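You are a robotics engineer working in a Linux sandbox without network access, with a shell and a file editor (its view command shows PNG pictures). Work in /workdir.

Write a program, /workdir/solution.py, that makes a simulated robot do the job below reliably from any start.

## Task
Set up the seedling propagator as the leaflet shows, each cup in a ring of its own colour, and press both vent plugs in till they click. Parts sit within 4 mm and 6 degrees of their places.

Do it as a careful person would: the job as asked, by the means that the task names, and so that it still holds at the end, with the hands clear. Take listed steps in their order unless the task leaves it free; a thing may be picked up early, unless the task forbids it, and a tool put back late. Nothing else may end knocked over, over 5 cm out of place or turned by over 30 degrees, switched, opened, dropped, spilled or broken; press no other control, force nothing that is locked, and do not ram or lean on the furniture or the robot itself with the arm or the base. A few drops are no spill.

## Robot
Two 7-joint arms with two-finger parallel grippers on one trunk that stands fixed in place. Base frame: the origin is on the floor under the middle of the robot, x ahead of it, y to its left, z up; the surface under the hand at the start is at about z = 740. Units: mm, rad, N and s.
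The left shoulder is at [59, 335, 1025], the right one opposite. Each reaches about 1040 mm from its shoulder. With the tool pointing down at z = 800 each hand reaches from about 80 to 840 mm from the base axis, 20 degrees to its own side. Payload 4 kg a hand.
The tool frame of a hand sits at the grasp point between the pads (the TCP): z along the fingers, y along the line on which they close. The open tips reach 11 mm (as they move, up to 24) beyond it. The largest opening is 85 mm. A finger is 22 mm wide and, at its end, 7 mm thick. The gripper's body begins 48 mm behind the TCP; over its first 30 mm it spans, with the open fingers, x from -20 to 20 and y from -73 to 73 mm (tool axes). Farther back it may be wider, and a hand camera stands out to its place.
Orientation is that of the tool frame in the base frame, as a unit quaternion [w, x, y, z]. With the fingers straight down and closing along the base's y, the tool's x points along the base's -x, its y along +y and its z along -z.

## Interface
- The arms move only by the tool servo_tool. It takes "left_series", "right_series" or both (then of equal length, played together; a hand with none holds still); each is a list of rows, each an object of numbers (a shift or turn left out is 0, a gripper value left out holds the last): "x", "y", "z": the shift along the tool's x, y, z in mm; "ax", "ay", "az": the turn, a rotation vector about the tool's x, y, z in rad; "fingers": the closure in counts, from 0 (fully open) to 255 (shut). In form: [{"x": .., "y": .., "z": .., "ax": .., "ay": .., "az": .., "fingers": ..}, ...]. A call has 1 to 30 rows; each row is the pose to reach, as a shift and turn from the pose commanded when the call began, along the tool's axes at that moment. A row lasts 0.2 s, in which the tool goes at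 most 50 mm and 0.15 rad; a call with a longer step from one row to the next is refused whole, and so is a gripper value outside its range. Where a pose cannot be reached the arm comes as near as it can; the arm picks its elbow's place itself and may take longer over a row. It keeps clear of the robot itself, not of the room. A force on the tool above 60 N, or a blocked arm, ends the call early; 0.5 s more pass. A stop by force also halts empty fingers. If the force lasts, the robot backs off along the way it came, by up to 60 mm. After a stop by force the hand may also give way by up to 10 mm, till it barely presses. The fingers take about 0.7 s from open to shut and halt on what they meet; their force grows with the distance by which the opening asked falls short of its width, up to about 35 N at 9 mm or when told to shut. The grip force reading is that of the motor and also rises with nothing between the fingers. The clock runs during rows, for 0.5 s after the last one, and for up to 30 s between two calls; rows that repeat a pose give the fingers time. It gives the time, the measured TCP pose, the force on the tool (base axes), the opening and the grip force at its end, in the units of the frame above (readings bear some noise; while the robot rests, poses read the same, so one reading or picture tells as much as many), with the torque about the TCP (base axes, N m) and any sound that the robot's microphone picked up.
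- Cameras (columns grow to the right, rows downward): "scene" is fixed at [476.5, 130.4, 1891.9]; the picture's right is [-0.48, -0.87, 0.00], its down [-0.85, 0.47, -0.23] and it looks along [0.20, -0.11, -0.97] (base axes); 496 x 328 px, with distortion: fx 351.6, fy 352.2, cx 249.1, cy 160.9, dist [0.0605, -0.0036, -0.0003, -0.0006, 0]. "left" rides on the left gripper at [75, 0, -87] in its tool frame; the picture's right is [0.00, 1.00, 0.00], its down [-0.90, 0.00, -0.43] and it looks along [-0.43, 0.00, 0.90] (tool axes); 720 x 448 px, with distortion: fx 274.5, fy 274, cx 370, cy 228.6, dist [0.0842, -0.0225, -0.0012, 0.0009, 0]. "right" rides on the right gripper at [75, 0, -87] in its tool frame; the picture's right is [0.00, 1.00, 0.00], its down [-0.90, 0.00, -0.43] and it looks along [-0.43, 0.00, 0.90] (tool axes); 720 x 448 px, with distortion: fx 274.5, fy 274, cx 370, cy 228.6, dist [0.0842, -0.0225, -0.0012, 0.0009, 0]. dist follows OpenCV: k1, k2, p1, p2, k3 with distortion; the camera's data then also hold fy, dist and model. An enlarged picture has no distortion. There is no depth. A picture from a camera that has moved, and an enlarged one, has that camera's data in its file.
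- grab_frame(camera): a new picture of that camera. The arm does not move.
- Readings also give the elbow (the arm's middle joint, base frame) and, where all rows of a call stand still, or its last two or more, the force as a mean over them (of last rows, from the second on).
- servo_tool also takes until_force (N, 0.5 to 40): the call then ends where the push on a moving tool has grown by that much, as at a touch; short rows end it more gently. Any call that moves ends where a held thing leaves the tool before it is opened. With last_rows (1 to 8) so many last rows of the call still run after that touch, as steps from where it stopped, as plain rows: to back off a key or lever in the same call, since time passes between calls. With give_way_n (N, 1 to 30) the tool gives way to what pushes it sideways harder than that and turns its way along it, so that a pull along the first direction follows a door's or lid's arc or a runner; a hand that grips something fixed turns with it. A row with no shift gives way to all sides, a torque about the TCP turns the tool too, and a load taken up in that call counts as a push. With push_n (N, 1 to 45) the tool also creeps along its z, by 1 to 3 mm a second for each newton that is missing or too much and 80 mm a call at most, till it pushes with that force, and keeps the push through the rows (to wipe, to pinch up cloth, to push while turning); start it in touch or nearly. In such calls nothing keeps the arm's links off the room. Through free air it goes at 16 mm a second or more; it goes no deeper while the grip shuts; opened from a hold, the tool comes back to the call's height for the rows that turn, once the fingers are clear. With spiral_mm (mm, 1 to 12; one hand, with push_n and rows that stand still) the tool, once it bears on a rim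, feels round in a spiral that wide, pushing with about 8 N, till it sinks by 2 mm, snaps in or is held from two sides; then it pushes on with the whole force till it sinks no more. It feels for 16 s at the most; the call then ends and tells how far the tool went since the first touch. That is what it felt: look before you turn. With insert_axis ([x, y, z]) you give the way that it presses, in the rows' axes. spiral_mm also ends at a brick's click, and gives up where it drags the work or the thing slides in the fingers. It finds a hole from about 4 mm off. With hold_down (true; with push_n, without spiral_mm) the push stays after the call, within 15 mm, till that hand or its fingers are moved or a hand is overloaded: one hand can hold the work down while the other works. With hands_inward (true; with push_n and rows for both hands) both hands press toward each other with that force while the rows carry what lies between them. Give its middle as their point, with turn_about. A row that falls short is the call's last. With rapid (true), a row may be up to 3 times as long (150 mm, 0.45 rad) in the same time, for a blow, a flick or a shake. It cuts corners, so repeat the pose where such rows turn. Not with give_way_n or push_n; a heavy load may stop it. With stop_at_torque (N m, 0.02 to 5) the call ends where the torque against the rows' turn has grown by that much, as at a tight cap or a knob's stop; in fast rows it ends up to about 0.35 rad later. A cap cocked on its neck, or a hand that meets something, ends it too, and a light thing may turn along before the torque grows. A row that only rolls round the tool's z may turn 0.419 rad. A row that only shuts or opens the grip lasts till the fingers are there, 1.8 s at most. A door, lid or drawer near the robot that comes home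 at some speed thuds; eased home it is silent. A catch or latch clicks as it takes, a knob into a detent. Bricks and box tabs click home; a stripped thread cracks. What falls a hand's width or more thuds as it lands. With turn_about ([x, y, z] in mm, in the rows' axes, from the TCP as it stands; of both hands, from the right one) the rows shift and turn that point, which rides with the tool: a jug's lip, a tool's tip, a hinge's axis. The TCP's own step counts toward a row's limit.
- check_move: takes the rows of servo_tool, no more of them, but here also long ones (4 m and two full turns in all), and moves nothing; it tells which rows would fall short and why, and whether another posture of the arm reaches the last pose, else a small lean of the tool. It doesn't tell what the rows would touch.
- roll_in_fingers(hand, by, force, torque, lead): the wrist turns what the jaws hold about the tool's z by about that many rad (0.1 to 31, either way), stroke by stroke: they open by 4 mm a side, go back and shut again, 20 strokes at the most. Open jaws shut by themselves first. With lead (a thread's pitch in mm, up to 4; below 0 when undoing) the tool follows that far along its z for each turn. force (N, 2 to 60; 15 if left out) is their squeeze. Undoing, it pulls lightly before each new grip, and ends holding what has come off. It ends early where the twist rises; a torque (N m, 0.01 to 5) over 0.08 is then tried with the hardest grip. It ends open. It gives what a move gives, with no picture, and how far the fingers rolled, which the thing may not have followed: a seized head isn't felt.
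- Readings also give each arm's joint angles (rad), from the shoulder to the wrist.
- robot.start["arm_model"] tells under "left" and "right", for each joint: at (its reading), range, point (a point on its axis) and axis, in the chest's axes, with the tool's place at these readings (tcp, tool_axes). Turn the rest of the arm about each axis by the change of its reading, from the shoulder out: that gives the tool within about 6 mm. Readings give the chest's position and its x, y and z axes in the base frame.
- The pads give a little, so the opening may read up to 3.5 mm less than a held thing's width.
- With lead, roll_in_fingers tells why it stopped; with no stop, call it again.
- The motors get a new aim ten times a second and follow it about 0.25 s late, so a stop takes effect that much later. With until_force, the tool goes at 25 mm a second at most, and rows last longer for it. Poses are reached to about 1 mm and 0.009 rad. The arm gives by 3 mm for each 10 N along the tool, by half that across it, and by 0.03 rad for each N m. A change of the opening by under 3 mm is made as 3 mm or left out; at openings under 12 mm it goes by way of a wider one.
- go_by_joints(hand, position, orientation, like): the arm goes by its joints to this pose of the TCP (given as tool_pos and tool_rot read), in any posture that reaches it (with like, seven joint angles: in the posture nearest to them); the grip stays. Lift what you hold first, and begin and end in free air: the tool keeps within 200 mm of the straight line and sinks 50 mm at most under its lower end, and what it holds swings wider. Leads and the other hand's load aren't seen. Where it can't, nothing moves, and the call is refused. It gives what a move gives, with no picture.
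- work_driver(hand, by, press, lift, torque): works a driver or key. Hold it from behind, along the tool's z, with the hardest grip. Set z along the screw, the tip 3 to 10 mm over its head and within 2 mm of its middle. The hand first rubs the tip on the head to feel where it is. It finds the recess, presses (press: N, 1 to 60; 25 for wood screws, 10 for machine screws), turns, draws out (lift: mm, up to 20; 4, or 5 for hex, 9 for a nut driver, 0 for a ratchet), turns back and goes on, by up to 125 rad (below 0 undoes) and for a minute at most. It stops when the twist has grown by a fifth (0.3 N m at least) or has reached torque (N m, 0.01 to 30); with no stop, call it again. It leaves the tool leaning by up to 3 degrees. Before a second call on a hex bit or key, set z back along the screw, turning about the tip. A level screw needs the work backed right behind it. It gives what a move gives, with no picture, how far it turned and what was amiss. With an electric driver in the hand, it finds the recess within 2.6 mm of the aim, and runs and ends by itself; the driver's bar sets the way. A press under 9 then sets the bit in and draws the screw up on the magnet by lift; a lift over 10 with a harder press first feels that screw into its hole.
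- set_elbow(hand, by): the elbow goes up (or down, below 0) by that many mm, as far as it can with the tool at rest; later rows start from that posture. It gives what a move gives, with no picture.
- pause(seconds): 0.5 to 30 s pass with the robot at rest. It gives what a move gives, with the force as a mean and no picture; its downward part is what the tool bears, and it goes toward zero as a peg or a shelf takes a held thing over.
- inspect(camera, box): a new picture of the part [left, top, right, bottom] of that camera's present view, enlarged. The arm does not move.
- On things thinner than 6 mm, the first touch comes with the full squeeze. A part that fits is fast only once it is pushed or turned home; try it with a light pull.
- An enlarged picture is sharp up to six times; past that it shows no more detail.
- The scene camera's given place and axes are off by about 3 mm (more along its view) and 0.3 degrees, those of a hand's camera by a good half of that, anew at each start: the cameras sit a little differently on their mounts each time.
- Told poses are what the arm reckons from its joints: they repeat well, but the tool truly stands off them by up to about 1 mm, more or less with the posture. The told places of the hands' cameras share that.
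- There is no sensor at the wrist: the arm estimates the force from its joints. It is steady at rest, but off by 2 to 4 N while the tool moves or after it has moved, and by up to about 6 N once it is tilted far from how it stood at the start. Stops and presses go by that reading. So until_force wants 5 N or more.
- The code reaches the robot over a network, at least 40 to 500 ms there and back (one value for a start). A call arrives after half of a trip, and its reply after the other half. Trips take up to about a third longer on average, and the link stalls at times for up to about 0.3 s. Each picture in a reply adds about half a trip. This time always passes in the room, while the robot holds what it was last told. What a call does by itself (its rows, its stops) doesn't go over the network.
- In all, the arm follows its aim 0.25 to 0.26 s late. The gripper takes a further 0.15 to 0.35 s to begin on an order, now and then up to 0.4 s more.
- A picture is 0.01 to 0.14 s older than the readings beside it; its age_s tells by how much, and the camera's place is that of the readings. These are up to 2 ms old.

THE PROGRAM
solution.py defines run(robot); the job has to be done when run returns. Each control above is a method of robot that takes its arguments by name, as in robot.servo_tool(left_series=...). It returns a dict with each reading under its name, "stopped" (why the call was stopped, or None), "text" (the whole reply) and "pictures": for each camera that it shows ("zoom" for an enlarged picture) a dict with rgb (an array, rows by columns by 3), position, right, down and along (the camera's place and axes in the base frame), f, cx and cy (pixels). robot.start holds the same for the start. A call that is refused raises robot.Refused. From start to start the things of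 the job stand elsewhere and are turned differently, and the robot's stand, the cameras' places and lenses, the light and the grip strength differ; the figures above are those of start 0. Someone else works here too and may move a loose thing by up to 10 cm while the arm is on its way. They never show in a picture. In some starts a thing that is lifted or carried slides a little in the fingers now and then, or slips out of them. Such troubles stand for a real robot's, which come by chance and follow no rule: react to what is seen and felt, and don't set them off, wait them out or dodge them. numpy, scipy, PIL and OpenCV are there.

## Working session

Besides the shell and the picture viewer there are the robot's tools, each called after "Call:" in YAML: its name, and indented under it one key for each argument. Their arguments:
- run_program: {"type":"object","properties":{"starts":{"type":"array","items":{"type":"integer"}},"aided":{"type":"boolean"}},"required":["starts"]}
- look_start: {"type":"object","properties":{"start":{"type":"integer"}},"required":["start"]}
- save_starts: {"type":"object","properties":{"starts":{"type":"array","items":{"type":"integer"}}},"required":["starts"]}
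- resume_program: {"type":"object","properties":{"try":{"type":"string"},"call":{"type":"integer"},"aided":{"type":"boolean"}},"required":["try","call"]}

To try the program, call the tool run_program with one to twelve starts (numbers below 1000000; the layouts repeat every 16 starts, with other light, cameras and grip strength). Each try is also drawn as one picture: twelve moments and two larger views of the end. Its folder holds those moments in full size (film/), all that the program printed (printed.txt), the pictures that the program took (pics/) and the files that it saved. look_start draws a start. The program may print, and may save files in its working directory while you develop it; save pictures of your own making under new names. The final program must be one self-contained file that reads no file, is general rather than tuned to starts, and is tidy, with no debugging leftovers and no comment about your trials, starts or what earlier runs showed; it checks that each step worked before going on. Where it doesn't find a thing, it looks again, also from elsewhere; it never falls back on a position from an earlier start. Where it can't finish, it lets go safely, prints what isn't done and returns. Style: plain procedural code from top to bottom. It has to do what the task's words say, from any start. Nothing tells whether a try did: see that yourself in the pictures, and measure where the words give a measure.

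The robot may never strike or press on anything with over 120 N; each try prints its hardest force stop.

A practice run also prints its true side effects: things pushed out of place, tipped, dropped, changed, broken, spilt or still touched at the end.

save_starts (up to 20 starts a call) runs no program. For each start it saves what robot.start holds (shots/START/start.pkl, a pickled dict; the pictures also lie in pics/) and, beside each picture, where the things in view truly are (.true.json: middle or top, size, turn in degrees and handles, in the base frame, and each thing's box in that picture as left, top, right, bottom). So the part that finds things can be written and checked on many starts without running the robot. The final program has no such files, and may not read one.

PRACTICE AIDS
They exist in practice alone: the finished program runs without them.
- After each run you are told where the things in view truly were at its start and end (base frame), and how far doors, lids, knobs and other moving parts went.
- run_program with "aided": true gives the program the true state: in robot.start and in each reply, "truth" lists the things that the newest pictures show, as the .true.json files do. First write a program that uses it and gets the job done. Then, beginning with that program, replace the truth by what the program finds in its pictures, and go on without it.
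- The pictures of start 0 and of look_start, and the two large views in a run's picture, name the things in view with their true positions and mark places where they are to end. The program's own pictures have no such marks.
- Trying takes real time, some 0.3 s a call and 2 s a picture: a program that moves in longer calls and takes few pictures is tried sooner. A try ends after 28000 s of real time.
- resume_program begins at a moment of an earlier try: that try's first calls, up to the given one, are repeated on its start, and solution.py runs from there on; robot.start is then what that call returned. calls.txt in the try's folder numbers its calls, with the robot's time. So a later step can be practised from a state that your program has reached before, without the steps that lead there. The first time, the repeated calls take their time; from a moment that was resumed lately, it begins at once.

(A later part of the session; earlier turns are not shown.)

```bash
cd /workdir; cat build.sh; wc -l src/[a-f]_*.py src/z_dev.py; cat src/a_head.py src/b_vision.py
```

```text
#!/bin/bash
# usage: build.sh final|dev|survey
cd /workdir; cat src/[a-f]_*.py > final.py
case $1 in
 final) cp final.py solution.py;;
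 dev) (cat final.py src/z_dev.py; echo "SURVEY_ONLY = False") > solution.py;;
 survey) (cat final.py src/z_dev.py; echo "SURVEY_ONLY = True") > solution.py;;
esac
python3 -m py_compile solution.py && wc -l final.py; python3 -m pyflakes final.py 2>/dev/null
  164 src/a_head.py
  241 src/b_vision.py
  142 src/c_world.py
  198 src/d_motion.py
  145 src/e_plan.py
  335 src/f_job.py
   95 src/z_dev.py
 1320 total
"""Sets up the seedling propagator: legs, deck, cups, dome and vent plugs, in the leaflet's order.

A pose of a thing is [x, y, yaw in degrees, height of its underside above the table].
That of a fallen part lies under the spot where it is gripped, with the yaw toward its top.
A station of a hand is [x, y, z, az, tilt]: its TCP, the heading of its camera side and its lean from the vertical.
"""
from contextlib import suppress
from functools import lru_cache
from itertools import islice, product

import cv2
import numpy as np
from scipy.spatial.transform import Rotation

TABLE = 740.0
SIDE = {'left': 1, 'right': -1}
WRIST = 309.5
REACH = 718.0

SOCKETS = [(-99, 62.5), (99, 62.5), (-99, -62.5), (99, -62.5)]
RINGS = [(0, 42), (-66, 42), (66, 42), (0, -42), (-66, -42), (66, -42)]
VENTS = [(-75, 0), (75, 0)]

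# The leaflet's steps: for each part its carrier, its places on that, and its height above the base's underside.
STEPS = {'leg': ('base', SOCKETS, 4), 'deck': ('base', [(0, 0)], 38), 'cup': ('deck', RINGS, 9),
         'dome': ('base', [(0, 0)], 18), 'plug': ('dome', VENTS, 125)}
ROUND = ('leg', 'cup', 'plug')
BIG = ('deck', 'dome')
FALLEN = {'fallen leg': 'leg', 'fallen cup': 'cup'}

# Things as upright blocks: middle (u, v), half sizes, rounding, top. The table's block is the wall at its right end.
SHAPES = {
    'table': [(705, 0, 100, 2000, 0, 2000)],
    'leaflet': [(0, v + 100, 210, 100, 0, 1.7 * (v + 20)) for v in range(0, 141, 20)],
    'base': [(0, 0, 130, 95, 0, 4), *[(u, v, 0, 0, 13, 11) for u, v in SOCKETS],
             *[(0, side * (95 - half), 130, half, 0, top) for side in (-1, 1) for half, top in ((1.5, 30), (5, 18))],
             *[(side * (130 - half), 0, half, 95, 0, top) for side in (-1, 1) for half, top in ((1.5, 30), (5, 18))]],
    'deck': [(0, 0, 110, 75, 0, 4), (0, 0, 25, 3, 0, 32)],
    'dome': [(0, 0, 125, 90, 0, 105), (0, 0, 30, 6, 0, 131)],
    'leg': [(0, 0, 0, 0, 11, 33), (0, 0, 0, 0, 3, 45)],
    'cup': [(0, 0, 0, 0, 22.5, 50), (0, 0, 0, 0, 18, 85)],
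    'plug': [(0, 0, 0, 0, 13, 19)],
    'fallen leg': [(0, 0, 24, 11, 0, 28)],
    'fallen cup': [(0, 0, 44, 22.5, 0, 52)],
}

S = {}


class Mishap(Exception):
    """A step didn't work."""


# ---------------------------------------------------------------- geometry

def unit(az):
    return np.array([np.cos(np.radians(az)), np.sin(np.radians(az)), 0.0])


def up(h):
    return np.array([0.0, 0.0, h])


def wrap(angle, period=360.0):
    return (angle + period / 2) % period - period / 2


def apart(a, b):
    return float(np.hypot(a[0] - b[0], a[1] - b[1]))


def place(pose, uv=(0, 0), h=0.0):
    """The points at uv in a thing's own axes, h above its underside."""
    return np.r_[pose[:2], TABLE + pose[3] + h] + np.asarray(uv, float) @ [unit(pose[2]), unit(pose[2] + 90)]


def within(pose, points, half_u, half_v):
    """Whether all the points lie in a rectangle round a pose."""
    uv = (points[..., :2] - pose[:2]) @ np.c_[unit(pose[2]), unit(pose[2] + 90)][:2]
    return bool((np.abs(uv) <= (half_u, half_v)).all())


def circle(radius, n, centre=(0, 0)):
    a = np.linspace(0, 2 * np.pi, n, endpoint=False)
    return np.c_[np.cos(a), np.sin(a)] * radius + centre


def patch(us, vs):
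    return np.array([(u, v) for u in us for v in vs], float)


def frame(half_u, half_v, gap=8.0, corner=0.0):
    """Points along a rectangle's sides."""
    us = np.linspace(corner - half_u, half_u - corner, int(2 * half_u / gap) + 1)
    vs = np.linspace(corner - half_v, half_v - corner, int(2 * half_v / gap) + 1)
    return np.vstack([patch(us, (-half_v, half_v)), patch((-half_u, half_u), vs)])


@lru_cache(maxsize=None)
def underside(kind):
    _, _, half_u, half_v, radius, _ = SHAPES[kind][0]
    return circle(radius, 8) if radius else patch(np.linspace(-half_u, half_u, 11), np.linspace(-half_v, half_v, 9))


def height(kind):
    return SHAPES[kind][-1][5]


def axes(station):
    (ca, ct), (sa, st) = np.cos(np.radians(station[3:])), np.sin(np.radians(station[3:]))
    return np.array([[ca * ct, sa, ca * st], [sa * ct, -ca, sa * st], [st, 0, -ct]])


def holding(pose, az, tilt, middle):
    """The station at which a point of the tool frame is at a pose."""
    station = np.array([0.0, 0.0, 0.0, az, tilt])
    station[:3] = place(pose) - axes(station) @ middle
    return station


def shifted(station, rise=0.0, back=0.0):
    return station + np.r_[up(rise) - back * unit(station[3]), 0, 0]


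def wrist(station):
    return station[:3] - WRIST * axes(station)[:, 2]


def arm(hand, station):
    """The line from the shoulder to the wrist."""
    return wrist(station) - (59, 335 * SIDE[hand], 1025)


def tip(width):
    """How far the fingertips reach beyond the TCP at an opening."""
    return np.sqrt(57.5 ** 2 - (width / 2 - 5.7) ** 2) - 33.0


def finger_points(width):
    """The outline of the finger on the tool's +y side."""
    sections = ((0, 11, 7), (9, 11, 9), (18, 11, 13), (28, 13, 18), (38, 14, 24), (50, 19, 32), (62, 20, 32))
    return np.array([(x, width / 2 + y, tip(width) - back) for back, half, thick in sections
                     for x in (-half, 0, half) for y in np.linspace(0, thick, 2 if thick < 15 else 3)])


@lru_cache(maxsize=None)
def tool_points(width):
    """The outline of fingers, gripper body, wrist and camera in the tool frame."""
    finger = finger_points(width)
    body = [(x, y, z) for z in (-55, -68) for x in (-20, 20) for y in np.linspace(-1, 1, 11) * max(width / 2 + 31, 58)]
    neck = [(x * (40 if z > -130 else 48), y * (64 if z > -90 else 48), z)
            for z in range(-78, -311, -16) for x, y in circle(1, 20)]
    camera = [(x, y, z) for x in (55, 75, 100) for y in (-22, 0, 22) for z in (-80, -125)]
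    return np.vstack([finger, finger * [1, -1, 1], body, neck, camera])


def gaps(points, solid):
    """How far points stay from each of the blocks."""
    c, s = np.cos(np.radians(solid[:, 2])), np.sin(np.radians(solid[:, 2]))
    dx, dy = points[:, :1] - solid[:, 0], points[:, 1:2] - solid[:, 1]
    du = np.maximum(np.abs(dx * c + dy * s) - solid[:, 3], 0)
    dv = np.maximum(np.abs(dy * c - dx * s) - solid[:, 4], 0)
    side = np.maximum(np.sqrt(du * du + dv * dv) - solid[:, 5], 0)
    return np.sqrt((side ** 2 + np.maximum(points[:, 2:] - solid[:, 6], 0) ** 2).min(0))

# ---------------------------------------------------------------- seeing

RED, GREEN, BLUE = np.eye(3)
ANY = np.zeros(3)


def round_edge(radius, top, low, rises, centre=(0, 0)):
    """A circular edge; a radius below 0 is a hole. The colour `rises` grows on leaving the material."""
    out = circle(1, int(np.clip(3 * abs(radius), 12, 48)))
    return [(*(centre + abs(radius) * n), *(np.sign(radius) * n), top, low, *rises) for n in out]


def straight_edges(half_u, half_v, top, low, rises, gap, corner):
    return [(u, v, np.trunc(u / half_u), np.trunc(v / half_v), top, low, *rises)
            for u, v in frame(half_u, half_v, gap, corner)]


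def vent_edges(centre):
    return round_edge(13.5, 110.5, 105, RED, centre) + round_edge(-8.2, 109.5, 105, RED, centre)


# Edges for exact fits: place, outward normal, height of the wall's top and foot, colour step.
EDGES = {kind: np.array(rows, float) for kind, rows in {
    'base': straight_edges(130, 95, 29.5, 0.5, RED, 4, 10),
    'deck': [row for uv in RINGS for row in round_edge(27.7, 6, 4.5, -RED, uv) + round_edge(-23, 6, 4.5, -RED, uv)],
    'dome': vent_edges(VENTS[0]) + vent_edges(VENTS[1]) + straight_edges(30, 6, 130, 105, RED, 2, 3),
    'vent': vent_edges((0, 0)),
    'plug': round_edge(7, 19, 19, -BLUE) + round_edge(13, 16.5, 5, BLUE),
    'cup': round_edge(-20.3, 47.5, 44, -RED) + round_edge(22.5, 47.5, 33, ANY),
    'leg': round_edge(11, 5.5, 0.5, 4 * (GREEN - BLUE)) + round_edge(7.4, 33, 6, ANY) + 3 * round_edge(2.3, 45, 45, -GREEN),
    'socket': round_edge(-10.9, 11, 5, 2 * GREEN) + round_edge(12.9, 11, 6, 4 * RED),
}.items()}


def flanks(profile, share, margin=0.0):
    """Points on both sides of a lying part's axis, from its radius at places along it."""
    return np.array([(u, side * (share * radius + margin)) for u, radius in profile for side in (-1, 1)])


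CUP_PROFILE = [(-37, 15), (-31, 16), (-25, 17), (-19, 18), (-13, 19.5), (-4, 22.5), (2, 22.5)]
LEG_PROFILE = [(-22, 11), (-20, 11), (-12, 7.4), (-5, 7.4), (1, 7.4), (6, 7.4), (15, 2.5), (18, 2.5)]

# Patterns for searching: colour class, whether it is wanted there, height, places.
PATTERNS = {
    'table': [('lit', True, 0, frame(588, 338, 12)), ('lit', False, 0, frame(612, 362, 12))],
    'base': [('green', True, 27, frame(127, 92)), ('green', False, 15, frame(146, 111))],
    'deck': [('dark', True, 4, np.vstack([frame(105, 72.5, 8, 20), patch((-95, -80, -65, -50, 50, 65, 80, 95), (-8, 8))])),
             ('dark', False, 5, np.vstack([circle(25.3, 16, uv) for uv in RINGS]))],
    'dome': [('green', True, 109, np.vstack([circle(11, 12, uv) for uv in VENTS])),
             ('green', True, 126, patch(range(-25, 26, 5), (-2.5, 0, 2.5))),
             ('green', False, 108, np.vstack([circle(r, 12, uv) for uv in VENTS for r in (3, 21)]))],
    'leaflet': [('grey', True, 8, patch(range(-205, 206, 10), (5,))), ('grey', True, 70, patch(range(-205, 206, 10), (41,))),
                ('table', True, 0, patch(range(-205, 206, 10), (-10,))), ('table', True, 0, patch((-228, -220, 220, 228), (0, 5)))],
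    'cup': [('plant', True, 45, np.vstack([circle(r, 16) for r in (6, 12, 17)])), ('plant', False, 46, circle(25, 32))],
    'plug': [('orange', True, 18, circle(10.3, 16)), ('orange', False, 19, circle(2.5, 4)), ('orange', False, 12, circle(21, 16))],
    'leg': [('metal', True, 4, circle(8.5, 16)), ('metal', True, 25, circle(3.5, 6)),
            ('ground', True, 2, np.vstack([circle(r, 24) for r in (15, 21)]))],
    'fallen cup': [('pot', True, 20, np.vstack([flanks(CUP_PROFILE, share) for share in (0.3, 0.83)])),
                   ('pot', False, 20, np.vstack([flanks(CUP_PROFILE, 1, 4.5), patch((-47, 13), (-12, -4, 4, 12))])),
                   ('plant', True, 28, patch(range(10, 26, 3), (-2.5, 0, 2.5)))],
    'fallen leg': [('metal', True, 9, np.vstack([flanks(LEG_PROFILE, share) for share in (0.2, 0.75)])),
                   ('ground', True, 8, np.vstack([flanks(LEG_PROFILE, 1, 4), patch((-30,), (-7, 0, 7)), [(27, 0)]]))],
}
CLEAR_MATCH = 0.2
CELL = 2.5
GRID_X, GRID_Y = np.arange(400, 1300, CELL), np.arange(-850, 850, CELL)


def ramp(value, zero, one):
    return np.clip((value - zero) / (one - zero), 0, 1)


def pixels(pic, points):
    """Where points of the base frame fall in a picture; those out of its view fall far outside."""
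    ray = (points - pic['position']) @ np.c_[pic['right'], pic['down'], pic['along']]
    depth = np.maximum(ray[..., 2], 1.0)
    x, y = ray[..., 0] / depth, ray[..., 1] / depth
    k1, k2, p1, p2, k3 = pic.get('dist', np.zeros(5))
    r2 = np.minimum(x * x + y * y, 2.5)
    gain = 1 + r2 * (k1 + r2 * (k2 + r2 * k3))
    x, y = x * gain + 2 * p1 * x * y + p2 * (r2 + 2 * x * x), y * gain + p1 * (r2 + 2 * y * y) + 2 * p2 * x * y
    uv = np.stack([pic['cx'] + pic['f'] * x, pic['cy'] + pic.get('fy', pic['f']) * y], -1)
    return np.clip(uv, -2000, 3000).astype(np.float32)


def sample(image, uv):
    return cv2.remap(image, uv, None, cv2.INTER_LINEAR)


def log_colours(pic):
    """Red and blue against green, and brightness, as logarithms."""
    r, g, b = np.log(cv2.GaussianBlur(pic['rgb'].astype(np.float32), (0, 0), 0.8) + 6).transpose(2, 0, 1)
    return np.dstack([r - g, b - g, g])


def table_tint(pics):
    """The commonest colour in front of the robot is the table's; it serves as each camera's white balance."""
    points = np.stack(np.meshgrid(np.arange(560, 1000, 4), np.arange(-500, 500, 4), [TABLE]), -1)[:, :, 0]
    seen = np.vstack([sample(log_colours(pic), pixels(pic, points)).reshape(-1, 3) for pic in pics])
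    seen = seen[seen[:, 2] > 0]
    seen = seen[seen[:, 2] > np.percentile(seen[:, 2], 35), :2]
    tint = np.median(seen, 0)
    for radius in (0.1, 0.06, 0.04, 0.03, 0.03):
        tint = np.median(seen[np.linalg.norm(seen - tint, axis=1) < radius], 0)
    return tint


def hide(pic, points):
    """Leaves what lies behind a solid with these corners out of account."""
    cv2.fillConvexPoly(pic['free'], cv2.convexHull(pixels(pic, points).round().astype(np.int32)), 0)


def develop(pic, p, R, width, tint):
    """Adds to a hand camera's picture what the fingers leave free, its levelled colours and its colour classes."""
    pic['free'] = np.pad(np.ones(np.subtract(pic['rgb'].shape[:2], 2), np.float32), 1)
    finger = finger_points(width)
    finger = (finger - [0, width / 2, 0]) * [1, 0.7, 1] + [0, width / 2, 0]
    knuckle = np.vstack([finger[finger[:, 2] < tip(width) - 30], [(x, y, -58) for x in (-20, 20) for y in (8, 60)]])
    body = np.array([(x, y, z) for x in (-20, 20) for y in (-60, 60) for z in (-48, -60)])
    for part in (finger[finger[:, 2] > tip(width) - 40], knuckle, body):
        for mirror in ([1, 1, 1], [1, -1, 1]):
            hide(pic, p + part * mirror @ R.T)
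    a, b, light = (log_colours(pic) - np.r_[tint, 0].astype(np.float32)).transpose(2, 0, 1)
    plain = ramp(np.hypot(a, b), 0.07, 0.03)
    level = np.percentile(light[(plain > 0.5) | (light > np.percentile(light, 99))], 65)
    light = light - level
    green = ramp(a, -0.08, -0.25) * ramp(b - 0.6 * a, -0.3, -0.1)
    table = plain * ramp(light, -1.0, -0.7)
    grey = ramp(b, 0.015, 0.06) * ramp(abs(a + 0.04), 0.14, 0.08) * ramp(light, -1.1, -0.8)
    pic.update(
        free=cv2.erode(pic['free'], np.ones((5, 5))), green=green, table=table, grey=grey, ground=np.maximum(table, green),
        levelled=cv2.GaussianBlur(pic['rgb'].astype(np.float32), (0, 0), 0.7) / np.exp(level + np.r_[tint[0], 0, tint[1]]).astype(np.float32),
        lit=table * ramp(light, -0.48, -0.29),
        metal=grey * ramp(light, 0.2, 0.08),
        dark=ramp(light, -0.45, -0.8) * ramp(np.hypot(a, b - 0.05), 0.35, 0.2),
        pot=np.maximum(np.maximum(grey, ramp(a, 0.08, 0.2)), ramp(b, -0.45, -0.7) * ramp(a, -0.1, 0.0)),
        plant=ramp(0.6 * np.minimum(a, 0) - b, 0.1, 0.26) * ramp(a, 0.11, 0.05),
        orange=ramp(a, 0.12, 0.3) * ramp(-b - 0.25 * a, 0.0, 0.06))
    return pic


def plan_view(pics, colour, h, xs, ys):
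    """A colour class as seen from above on the level at a height: its weighted sum over the pictures, and the weight."""
    points = np.stack(np.meshgrid(xs, ys, [TABLE + h], indexing='ij'), -1)[:, :, 0]
    total, weight = np.zeros((2, len(xs), len(ys)), np.float32)
    for pic in pics:
        uv, ray = pixels(pic, points), points - pic['position']
        steep = ray[..., 2] ** 2 / (ray ** 2).sum(-1)
        w = sample(pic['free'], uv) * steep * (steep > 0.2)
        total += w * sample(pic[colour], uv)
        weight += w
    return total / np.maximum(weight, 1e-3) * (weight > 0), (weight > 0).astype(np.float32)


def find(pics, kind, level=0.0, near=None, span=30.0, yaws=(0,), most=1):
    """The best matches of a thing's pattern as (score, pose), anywhere or within a span of a place."""
    size = max(np.linalg.norm(layer[3], axis=1).max() for layer in PATTERNS[kind])
    xs, ys = GRID_X, GRID_Y
    if near is not None:
        xs, ys = (c + CELL * np.arange(-int((span + size) / CELL) - 2, int((span + size) / CELL) + 3) for c in near[:2])
    views = [plan_view(pics, colour, level + h, xs, ys) for colour, _, h, _ in PATTERNS[kind]]
    best, best_yaw = np.zeros((2, len(xs), len(ys)), np.float32)
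    for yaw in yaws:
        score = np.ones_like(best)
        for (_, wanted, _, places), (share, seen) in zip(PATTERNS[kind], views):
            cells = np.round(places @ np.array([unit(yaw)[:2], unit(yaw + 90)[:2]]) / CELL).astype(int)
            half = np.abs(cells).max()
            kernel = np.zeros((2 * half + 1,) * 2, np.float32)
            np.add.at(kernel, tuple((cells + half).T), 1 / len(cells))
            hits, visible = (cv2.filter2D(m, -1, kernel, borderType=cv2.BORDER_CONSTANT) for m in (share, seen))
            score *= np.clip((hits if wanted else visible - hits) / np.maximum(visible, 0.6), 0, 1)
        best_yaw[score > best] = yaw
        best = np.maximum(best, score)
    if near is not None:
        best *= np.hypot(xs[:, None] - near[0], ys - near[1]) <= span
    matches = []
    for _ in range(most):
        i, j = np.unravel_index(best.argmax(), best.shape)
        matches.append((float(best[i, j]), np.array([xs[i], ys[j], best_yaw[i, j], level])))
        best *= np.hypot(xs[:, None] - xs[i], ys - ys[j]) > 1.3 * size
    return matches


def edge_match(pic, kind, poses, blur):
    """For each pose, how clearly the picture shows the thing's edges there (0 to 1)."""
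    edges = EDGES[kind]
    turn = np.exp(1j * np.radians(poses[:, 2:3]))
    at = poses[:, :1] + 1j * poses[:, 1:2] + turn * (edges[:, 0] + 1j * edges[:, 1])
    out = turn * (edges[:, 2] + 1j * edges[:, 3])
    eye = pic['position']
    wall_seen = ((eye[0] + 1j * eye[1] - at) * out.conj()).real > 0
    z = TABLE + poses[:, 3:] + np.where(wall_seen, edges[:, 5], edges[:, 4])
    gap = max(1.3 * (eye[2] - z.mean()) / pic['f'], blur)
    inner, outer = (pixels(pic, np.dstack([q.real, q.imag, z])) for q in (at - gap * out, at + gap * out))
    step = sample(pic['levelled'], outer) - sample(pic['levelled'], inner)
    step = np.where(edges[:, 6:].any(1), np.maximum((step * edges[:, 6:]).sum(-1), 0), np.abs(step).mean(-1))
    visible = sample(pic['free'], inner) * sample(pic['free'], outer)
    return (step / (step + 0.15) * visible).sum(1) / max(visible.sum(1).max(), 0.25 * len(edges))


def fit(pic, kind, pose, span=4.0):
    """Refines a pose by the thing's edges; gives the match and the pose. Big things get some play in height, too."""
    size = np.abs(EDGES[kind][:, :2]).max()
    turns = np.degrees(1 / size) if size > 50 else 0.0
    best = pose
    for step, n in ((span / 6, 6), (0.6, 2), (0.4, 1), (0.4, 1), (0.2, 1), (0.2, 1), (0.1, 1), (0.1, 1)):
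        k = np.arange(-n, n + 1) * step
        tries = best + np.stack(np.meshgrid(k, k, k[::1 + (n > 2)] * turns if turns else [0.0],
                                            k * 2 if turns and n < 6 else [0.0]), -1).reshape(-1, 4)
        match = edge_match(pic, kind, tries, 0.7 * step) * (1 - 0.001 * (tries[:, 3] - pose[3]) ** 2)
        best = tries[match.argmax()]
    return float(match.max()), best


def share(pics, colour, points):
    """How much of a colour class the pictures show at the points; NaN if these are mostly hidden."""
    uvs = [pixels(pic, points[None]) for pic in pics]
    seen = sum(sample(pic['free'], uv).sum() for pic, uv in zip(pics, uvs))
    shown = sum((sample(pic[colour], uv) * sample(pic['free'], uv)).sum() for pic, uv in zip(pics, uvs))
    return shown / seen if seen > 0.6 * len(points) else np.nan


def shows(pics, kind, pose):
    """False if the pictures clearly show no such thing at a pose."""
    colour, _, h, places = PATTERNS[kind][0]
    return not share(pics, colour, place(pose, places, h)) < 0.15


def colour_at(pics, pose, radius, h, centre=(0, 0)):
    """The colour of a cup's rim or of a ring; None if it is hidden."""
    uvs = [pixels(pic, place(pose, circle(radius, 24, centre), h)[None]) for pic in pics]
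    seen = np.vstack([sample(pic['levelled'], uv)[sample(pic['free'], uv) > 0.5] for pic, uv in zip(pics, uvs)])
    if len(seen) < 4:
        return None
    r, g, b = np.log(seen + 0.03).T
    return 'yellow' if np.median(b - g) < -0.26 else 'red' if np.median(r - g) > 0.04 else 'white'


def own_colour(pics, kind, pose):
    return colour_at(pics, pose, 21.7, 46.5) if kind == 'cup' else None
```

```bash
cd /workdir; cat src/c_world.py src/d_motion.py
```

```text
# ---------------------------------------------------------------- what stands where

def things(*kinds):
    return [thing for thing in S['things'] if thing['kind'] in kinds]


def the(kind):
    return things(kind)[0]


def fitted(kind):
    return [thing for thing in things(kind) if thing['slot'] is not None]


def open_slots(kind):
    taken = [thing['slot'] for thing in fitted(kind)]
    return [slot for slot in range(len(STEPS[kind][1])) if slot not in taken]


def slot_pose(kind, slot):
    _, places, level = STEPS[kind]
    base = the('base')['pose']
    return np.r_[place(base, places[slot])[:2], base[2], level]


def slot_colour(kind, slot):
    return S['rings'][slot] if kind == 'cup' else None


def set_base(pose):
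    """Notes where the base is, and with it all that has been fitted."""
    base = the('base')
    base['pose'] = np.r_[pose[:2], base['pose'][2] + wrap(pose[2] - base['pose'][2], 180), 0]
    for thing in S['things']:
        if thing['slot'] is not None:
            thing['pose'] = slot_pose(thing['kind'], thing['slot'])


def on_table(points):
    return within(the('table')['pose'], points, 595, 345)


def blocks_of(some):
    """Things as blocks: x, y, yaw, half sizes, rounding and top of each."""
    rows = [(*place(thing['pose'], (u, v))[:2], thing['pose'][2], *size, TABLE + thing['pose'][3] + top)
            for thing in some for u, v, *size, top in SHAPES[thing['kind']]]
    return np.array(rows, float).reshape(-1, 7)


def blocks(but=None):
    """All that a hand has to keep off."""
    return blocks_of(thing for thing in S['things'] if thing is not but)


def sightings(pics, part, near=None, span=None, but=None):
    """Parts of a kind, upright or fallen, that the pictures show where nothing else is known to be; the clearest first."""
    base, matches = the('base')['pose'], []
    levels = (0, STEPS[part][2]) if near is None or within(base, near, 150, 115) else (0,)
    for kind, level in product([part] + [kind for kind in FALLEN if FALLEN[kind] == part], levels):
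        yaws = (0,) if kind in ROUND else range(-180, 0, 3) if kind in BIG else range(0, 360, 6 if but else 15)
        where = (base, 150) if level and near is None else (near, span)
        matches += [(score, kind, pose) for score, pose in find(pics, kind, level, *where, yaws, most=12)
                    if score > 0.3 and within(base, pose, 130, 95) == (level > 0)]
    found = []
    for score, kind, pose in sorted(matches, key=lambda match: -match[0]):
        core = place(pose, 0.6 * underside(kind), 0.6 * height(kind))
        if on_table(pose) and gaps(core, np.vstack([blocks(but), blocks_of(found)])).min() > 0:
            found.append(dict(kind=kind, pose=pose, colour=own_colour(pics, kind, pose), slot=None, score=score))
    return found


def missing(pics, thing):
    """Whether a fitted part ought to be in plain view, and isn't there."""
    covers = [cover['kind'] for cover in things(*BIG) if cover['pose'][3] > 0]
    exposed = 'plug' if 'dome' in covers else 'cup' if 'deck' in covers else 'leg'
    return thing['kind'] == exposed and thing['slot'] is not None and not shows(pics, exposed, thing['pose'])


def list_loose(pics, parts):
    for part in parts:
        if open_slots(part):
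            S['things'] += sightings(pics, part)[:len(open_slots(part))]


def take_stock(pics):
    """Lists anew all that isn't fitted yet."""
    for kind in ('table', 'leaflet', 'base'):
        yaws = range(-180, 0, 3) if kind == 'base' else range(-130, -49, 2)
        poses = [pose for score, pose in find(pics, kind, yaws=yaws, most=10)
                 if score > 0.3 and (kind == 'table' or on_table(place(pose, (0, 150 if kind == 'leaflet' else 0))))]
        if not things(kind):
            if not poses:
                raise Mishap('the %s was not found' % kind)
            S['things'].append(dict(kind=kind, pose=poses[0], slot=None))
        elif poses and kind == 'base':
            set_base(poses[0])
        elif poses:
            the(kind)['pose'] = poses[0]
    S['things'] = things('table', 'leaflet', 'base') + [thing for part in STEPS for thing in fitted(part)]
    list_loose(pics, BIG)
    S['things'] = [thing for thing in S['things'] if not missing(pics, thing)]
    for pic, dome in product(pics, things('dome')):
        if dome['pose'][3] == 0:
            # Its clear walls look much like metal.
            hide(pic, np.vstack([place(dome['pose'], frame(127, 92), h) for h in (0, 105)]))
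    list_loose(pics, ROUND)


def stray_in(pic, near):
    """The kind of a part that the picture clearly shows where none is known to be."""
    for part in STEPS:
        for seen in sightings([pic], part, near, 200) if open_slots(part) else ():
            if seen['score'] > 0.7 and all(apart(seen['pose'], thing['pose']) > 20 for thing in things(part)):
                return part
    return None


def locate(pic, kind, pose, span):
    """The exact pose of a thing that stands within a span of where it was; None if the picture doesn't show it."""
    yaws = (0,) if kind in ROUND else pose[2] + np.arange(-30, 31, 3)
    rough = find([pic], kind, pose[3], pose, span, yaws)[0][1]
    match, exact = max((fit(pic, kind, start, 6.0) for start in (pose, rough)), key=lambda result: result[0])
    return np.r_[exact[:3], pose[3]] if match > CLEAR_MATCH else None


def lens_scale(pics):
    """By how much a camera's focal length is off: with the right one, its pictures agree on where the round parts are."""
    scales = np.arange(0.97, 1.03, 0.001)
    discord = 50 * abs(scales - 1)
    for thing in things(*ROUND):
        places = []
        for pic in pics:
            match, pose = fit(pic, thing['kind'], thing['pose'], 9.0)
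            ray = place(pose, h=EDGES[thing['kind']][:, 4].mean()) - pic['position']
            rays = ray + np.outer(scales - 1, pic['along']) * (ray @ pic['along'])
            if match > 0.3:
                places.append(pic['position'] + rays * ray[2] / rays[:, 2:])
        if places:
            discord += np.linalg.norm(places - np.mean(places, 0), axis=-1).sum(0)
    return scales[discord.argmin()]


# ---------------------------------------------------------------- moving

def tool(hand):
    """The measured place and axes of a hand."""
    w, x, y, z = S['now'][hand + '_tool_rot']
    return np.array(S['now'][hand + '_tool_pos']), Rotation.from_quat([x, y, z, w]).as_matrix()


def stance(hand):
    """The measured station of a hand."""
    p, R = tool(hand)
    return np.r_[p, np.degrees(np.arctan2([R[0, 1], R[2, 0]], [-R[1, 1], -R[2, 2]]))]


def opening(hand):
    return S['now'][hand + '_gripper_width']


def closure(width):
    return int(round(np.interp(width, [0, 8.8, 18.3, 35.3, 52.3, 68.5, 85], [255, 230, 200, 150, 100, 50, 0])))


def servo(hand, rows, **options):
    """Plays rows; gives why they were stopped, if they were."""
    S['now'] = S['robot'].servo_tool(**{hand + '_series': rows}, **options)
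    S['heard'] += str(S['now'].get('heard') or '')
    return S['now']['stopped']


def row(p, R, to_p, to_R):
    """The row that leads from one place and set of axes to another."""
    step = np.r_[R.T @ (to_p - p), Rotation.from_matrix(R.T @ to_R).as_rotvec()]
    return dict(zip(('x', 'y', 'z', 'ax', 'ay', 'az'), step.tolist()))


def fingers(hand, width):
    servo(hand, [dict(fingers=closure(width))])


def sweep(a, b, step):
    """The stations from a to b. The wrist goes straight, which keeps it within reach."""
    def stations(n):
        line = np.linspace(a, b, n + 1)
        line[:, :2] += (np.linspace(wrist(a), wrist(b), n + 1) - [wrist(station) for station in line])[:, :2]
        return line
    pace = np.linalg.norm(np.diff(stations(8)[:, :3], axis=0), axis=1).max()
    return list(stations(int(max(8 * pace / step, np.linalg.norm(b[3:] - a[3:]) / 7)) + 1)[1:])


def course(start, stations, step):
    """The stations, a step apart at most, of a way through some."""
    path = [start]
    for station in stations:
        path += sweep(path[-1], station, step)
    return path[1:]


def move(hand, *stations, width=None, step=35.0, **options):
    """Takes a hand through the stations. Only a move that feels its way may end short of them."""
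    path = course(stance(hand), stations, step) + ([] if options else [stations[-1]])
    grip = {} if width is None else dict(fingers=closure(width))
    p, R = tool(hand)
    for first in range(0, len(path), 25):
        part = path[first:first + 25]
        stopped = servo(hand, [dict(row(p, R, station[:3], axes(station)), **grip) for station in part], **options)
        p, R = part[-1][:3], axes(part[-1])
        if options and stopped:
            return
        if stopped or np.linalg.norm(tool(hand)[0] - p) > 15:
            raise Mishap('the %s hand did not get through: %s' % (hand, stopped or 'it fell short'))


def settle(hand, station):
    """Takes a hand to a station as exactly as it goes."""
    for _ in range(3):
        miss = stance(hand) - station
        if np.hypot(*miss[:2]) < 0.6 and abs(miss[2]) < 3 and np.abs(miss[3:]).max() < 0.3:
            break
        move(hand, station, step=20)


def feel_down(hand, station, step, force):
    """Lowers a hand to a station, or till it touches; gives how far above the station it is then."""
    move(hand, station, step=step, until_force=force)
    return stance(hand)[2] - station[2]


def clearance(stations, points, solid):
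    return min(gaps(station[:3] + points @ axes(station).T, solid).min(initial=99) for station in stations)


def route(hand, a, b, points, solid):
    """A way from a to b for points of the tool frame, high enough to pass over any loose part: its clearance, its stations."""
    floor = TABLE + 105 - min((points @ axes(end).T)[:, 2].min() for end in (a, b))
    best = (-1.0, [])
    for rise, back in sorted(patch(range(0, 241, 30), (0, 70, 140, 210)), key=sum):
        via = [shifted(end, max(floor + rise - end[2], 0), d) for end, d in ((a, 0), (a, back), (b, back), (b, 0))]
        path = course(via[0], via[1:], 25)
        if all(270 < np.linalg.norm(arm(hand, station)) < REACH + 8 for station in via + path):
            gap = clearance(path[1:], points, solid)
            if gap > best[0] + 1:
                best = (gap, (via if back else via[::3]) + [b])
            if gap > 24:
                break
    return best


def hand_outline(hand):
    """Points of a hand and of its load, in the tool frame."""
    points = tool_points(round(opening(hand)) if S['load'] else 85)[::3]
    return np.vstack([points, S['load']['outline']]) if S['load'] else points


def elbow_room(hand):
    return gaps(np.array([S['now'][hand + '_elbow']]), blocks_of(things('table'))).min(initial=999)


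def travel(hand, station):
    """Takes a hand to a station round all that is known; an empty one opens. Near the wall it minds its elbow."""
    load = S['load']
    gap, stations = route(hand, stance(hand), station, hand_outline(hand), blocks(load and load['thing']))
    if gap < 5:
        raise Mishap('there is no free way for the %s hand' % hand)
    path = course(stance(hand), stations, 32)
    while path:
        count = int(np.clip((elbow_room(hand) - 40) / 30, 3, 24))
        move(hand, *path[:count], width=None if load else 85)
        path = path[count:]
        if elbow_room(hand) < 165:
            S['now'] = S['robot'].set_elbow(hand=hand, by=40)


def parking(hand):
    return np.array([500.0, 390 * SIDE[hand], 1080, 0, 5])


def park(hand):
    unwind(hand)
    if np.linalg.norm(stance(hand) - parking(hand)) > 20:
        travel(hand, parking(hand))


def get_ready(hand):
    """Gets the other hand out of a hand's way."""
    park('left' if hand == 'right' else 'right')
    unwind(hand)


def unfold(hand):
    """Turns a hand's camera to the front, the way round that its last joint allows."""
    model = S['robot'].start['arm_model'][hand]
    way = float(np.sign(model['at'][6] * model['axis'][6][2]))
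    servo(hand, [dict(az=0.14 * way), dict(az=0.28 * way)])
    spot = (480.0, 300 * SIDE[hand], 1020)
    move(hand, np.r_[spot, 150 * way, 0], np.r_[spot, 0, 0], parking(hand), width=85)
    S['posture'][hand] = S['now'][hand + '_joint angles']


def unwind(hand):
    """Brings an arm with an empty hand back to its first posture, high above the table, if its joints have wound up."""
    twists = np.abs(S['now'][hand + '_joint angles'][::2])
    if (twists < (2.0, 2.0, 1.75, 2.4)).all() and elbow_room(hand) > 85:
        return
    station = np.array([640.0, 280 * SIDE[hand], 1090, 0, 50])
    with suppress(Mishap):
        travel(hand, station)
    if stance(hand)[2] > TABLE + 240:
        x, y, z, w = Rotation.from_matrix(axes(station)).as_quat().tolist()
        S['now'] = S['robot'].go_by_joints(hand=hand, position=station[:3].tolist(), orientation=[w, x, y, z], like=S['posture'][hand])


def shoot(hand):
    pic = S['robot'].grab_frame(camera=hand)['pictures'][hand]
    scale = S['lens'].get(hand, 1.0)
    return dict(pic, f=pic['f'] * scale, fy=pic.get('fy', pic['f']) * scale), *tool(hand), opening(hand)


def look(hand):
    return develop(*shoot(hand), S['tint'][hand])


def survey():
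    """Looks over the whole table with both hands, each time from other places."""
    dx, dy = circle(45, 5)[S['surveys'] % 5] if S['surveys'] else (0, 0)
    S['surveys'] += 1
    pics = {}
    for hand, side in SIDE.items():
        get_ready(hand)
        shots = []
        for x, y, z, tilt in ((510, 350, 1020, 17), (740, 350, 1050, 42), (560, 60, 1020, 30)):
            travel(hand, np.array([x + dx, y * side - 40 + dy, z, 0, tilt]))
            shots.append(shoot(hand))
        S['tint'][hand] = table_tint([shot[0] for shot in shots])
        pics[hand] = [develop(*shot, S['tint'][hand]) for shot in shots]
    take_stock(pics['left'] + pics['right'])
    S['lens'] = S['lens'] or {hand: lens_scale(pics[hand]) for hand in SIDE}
```

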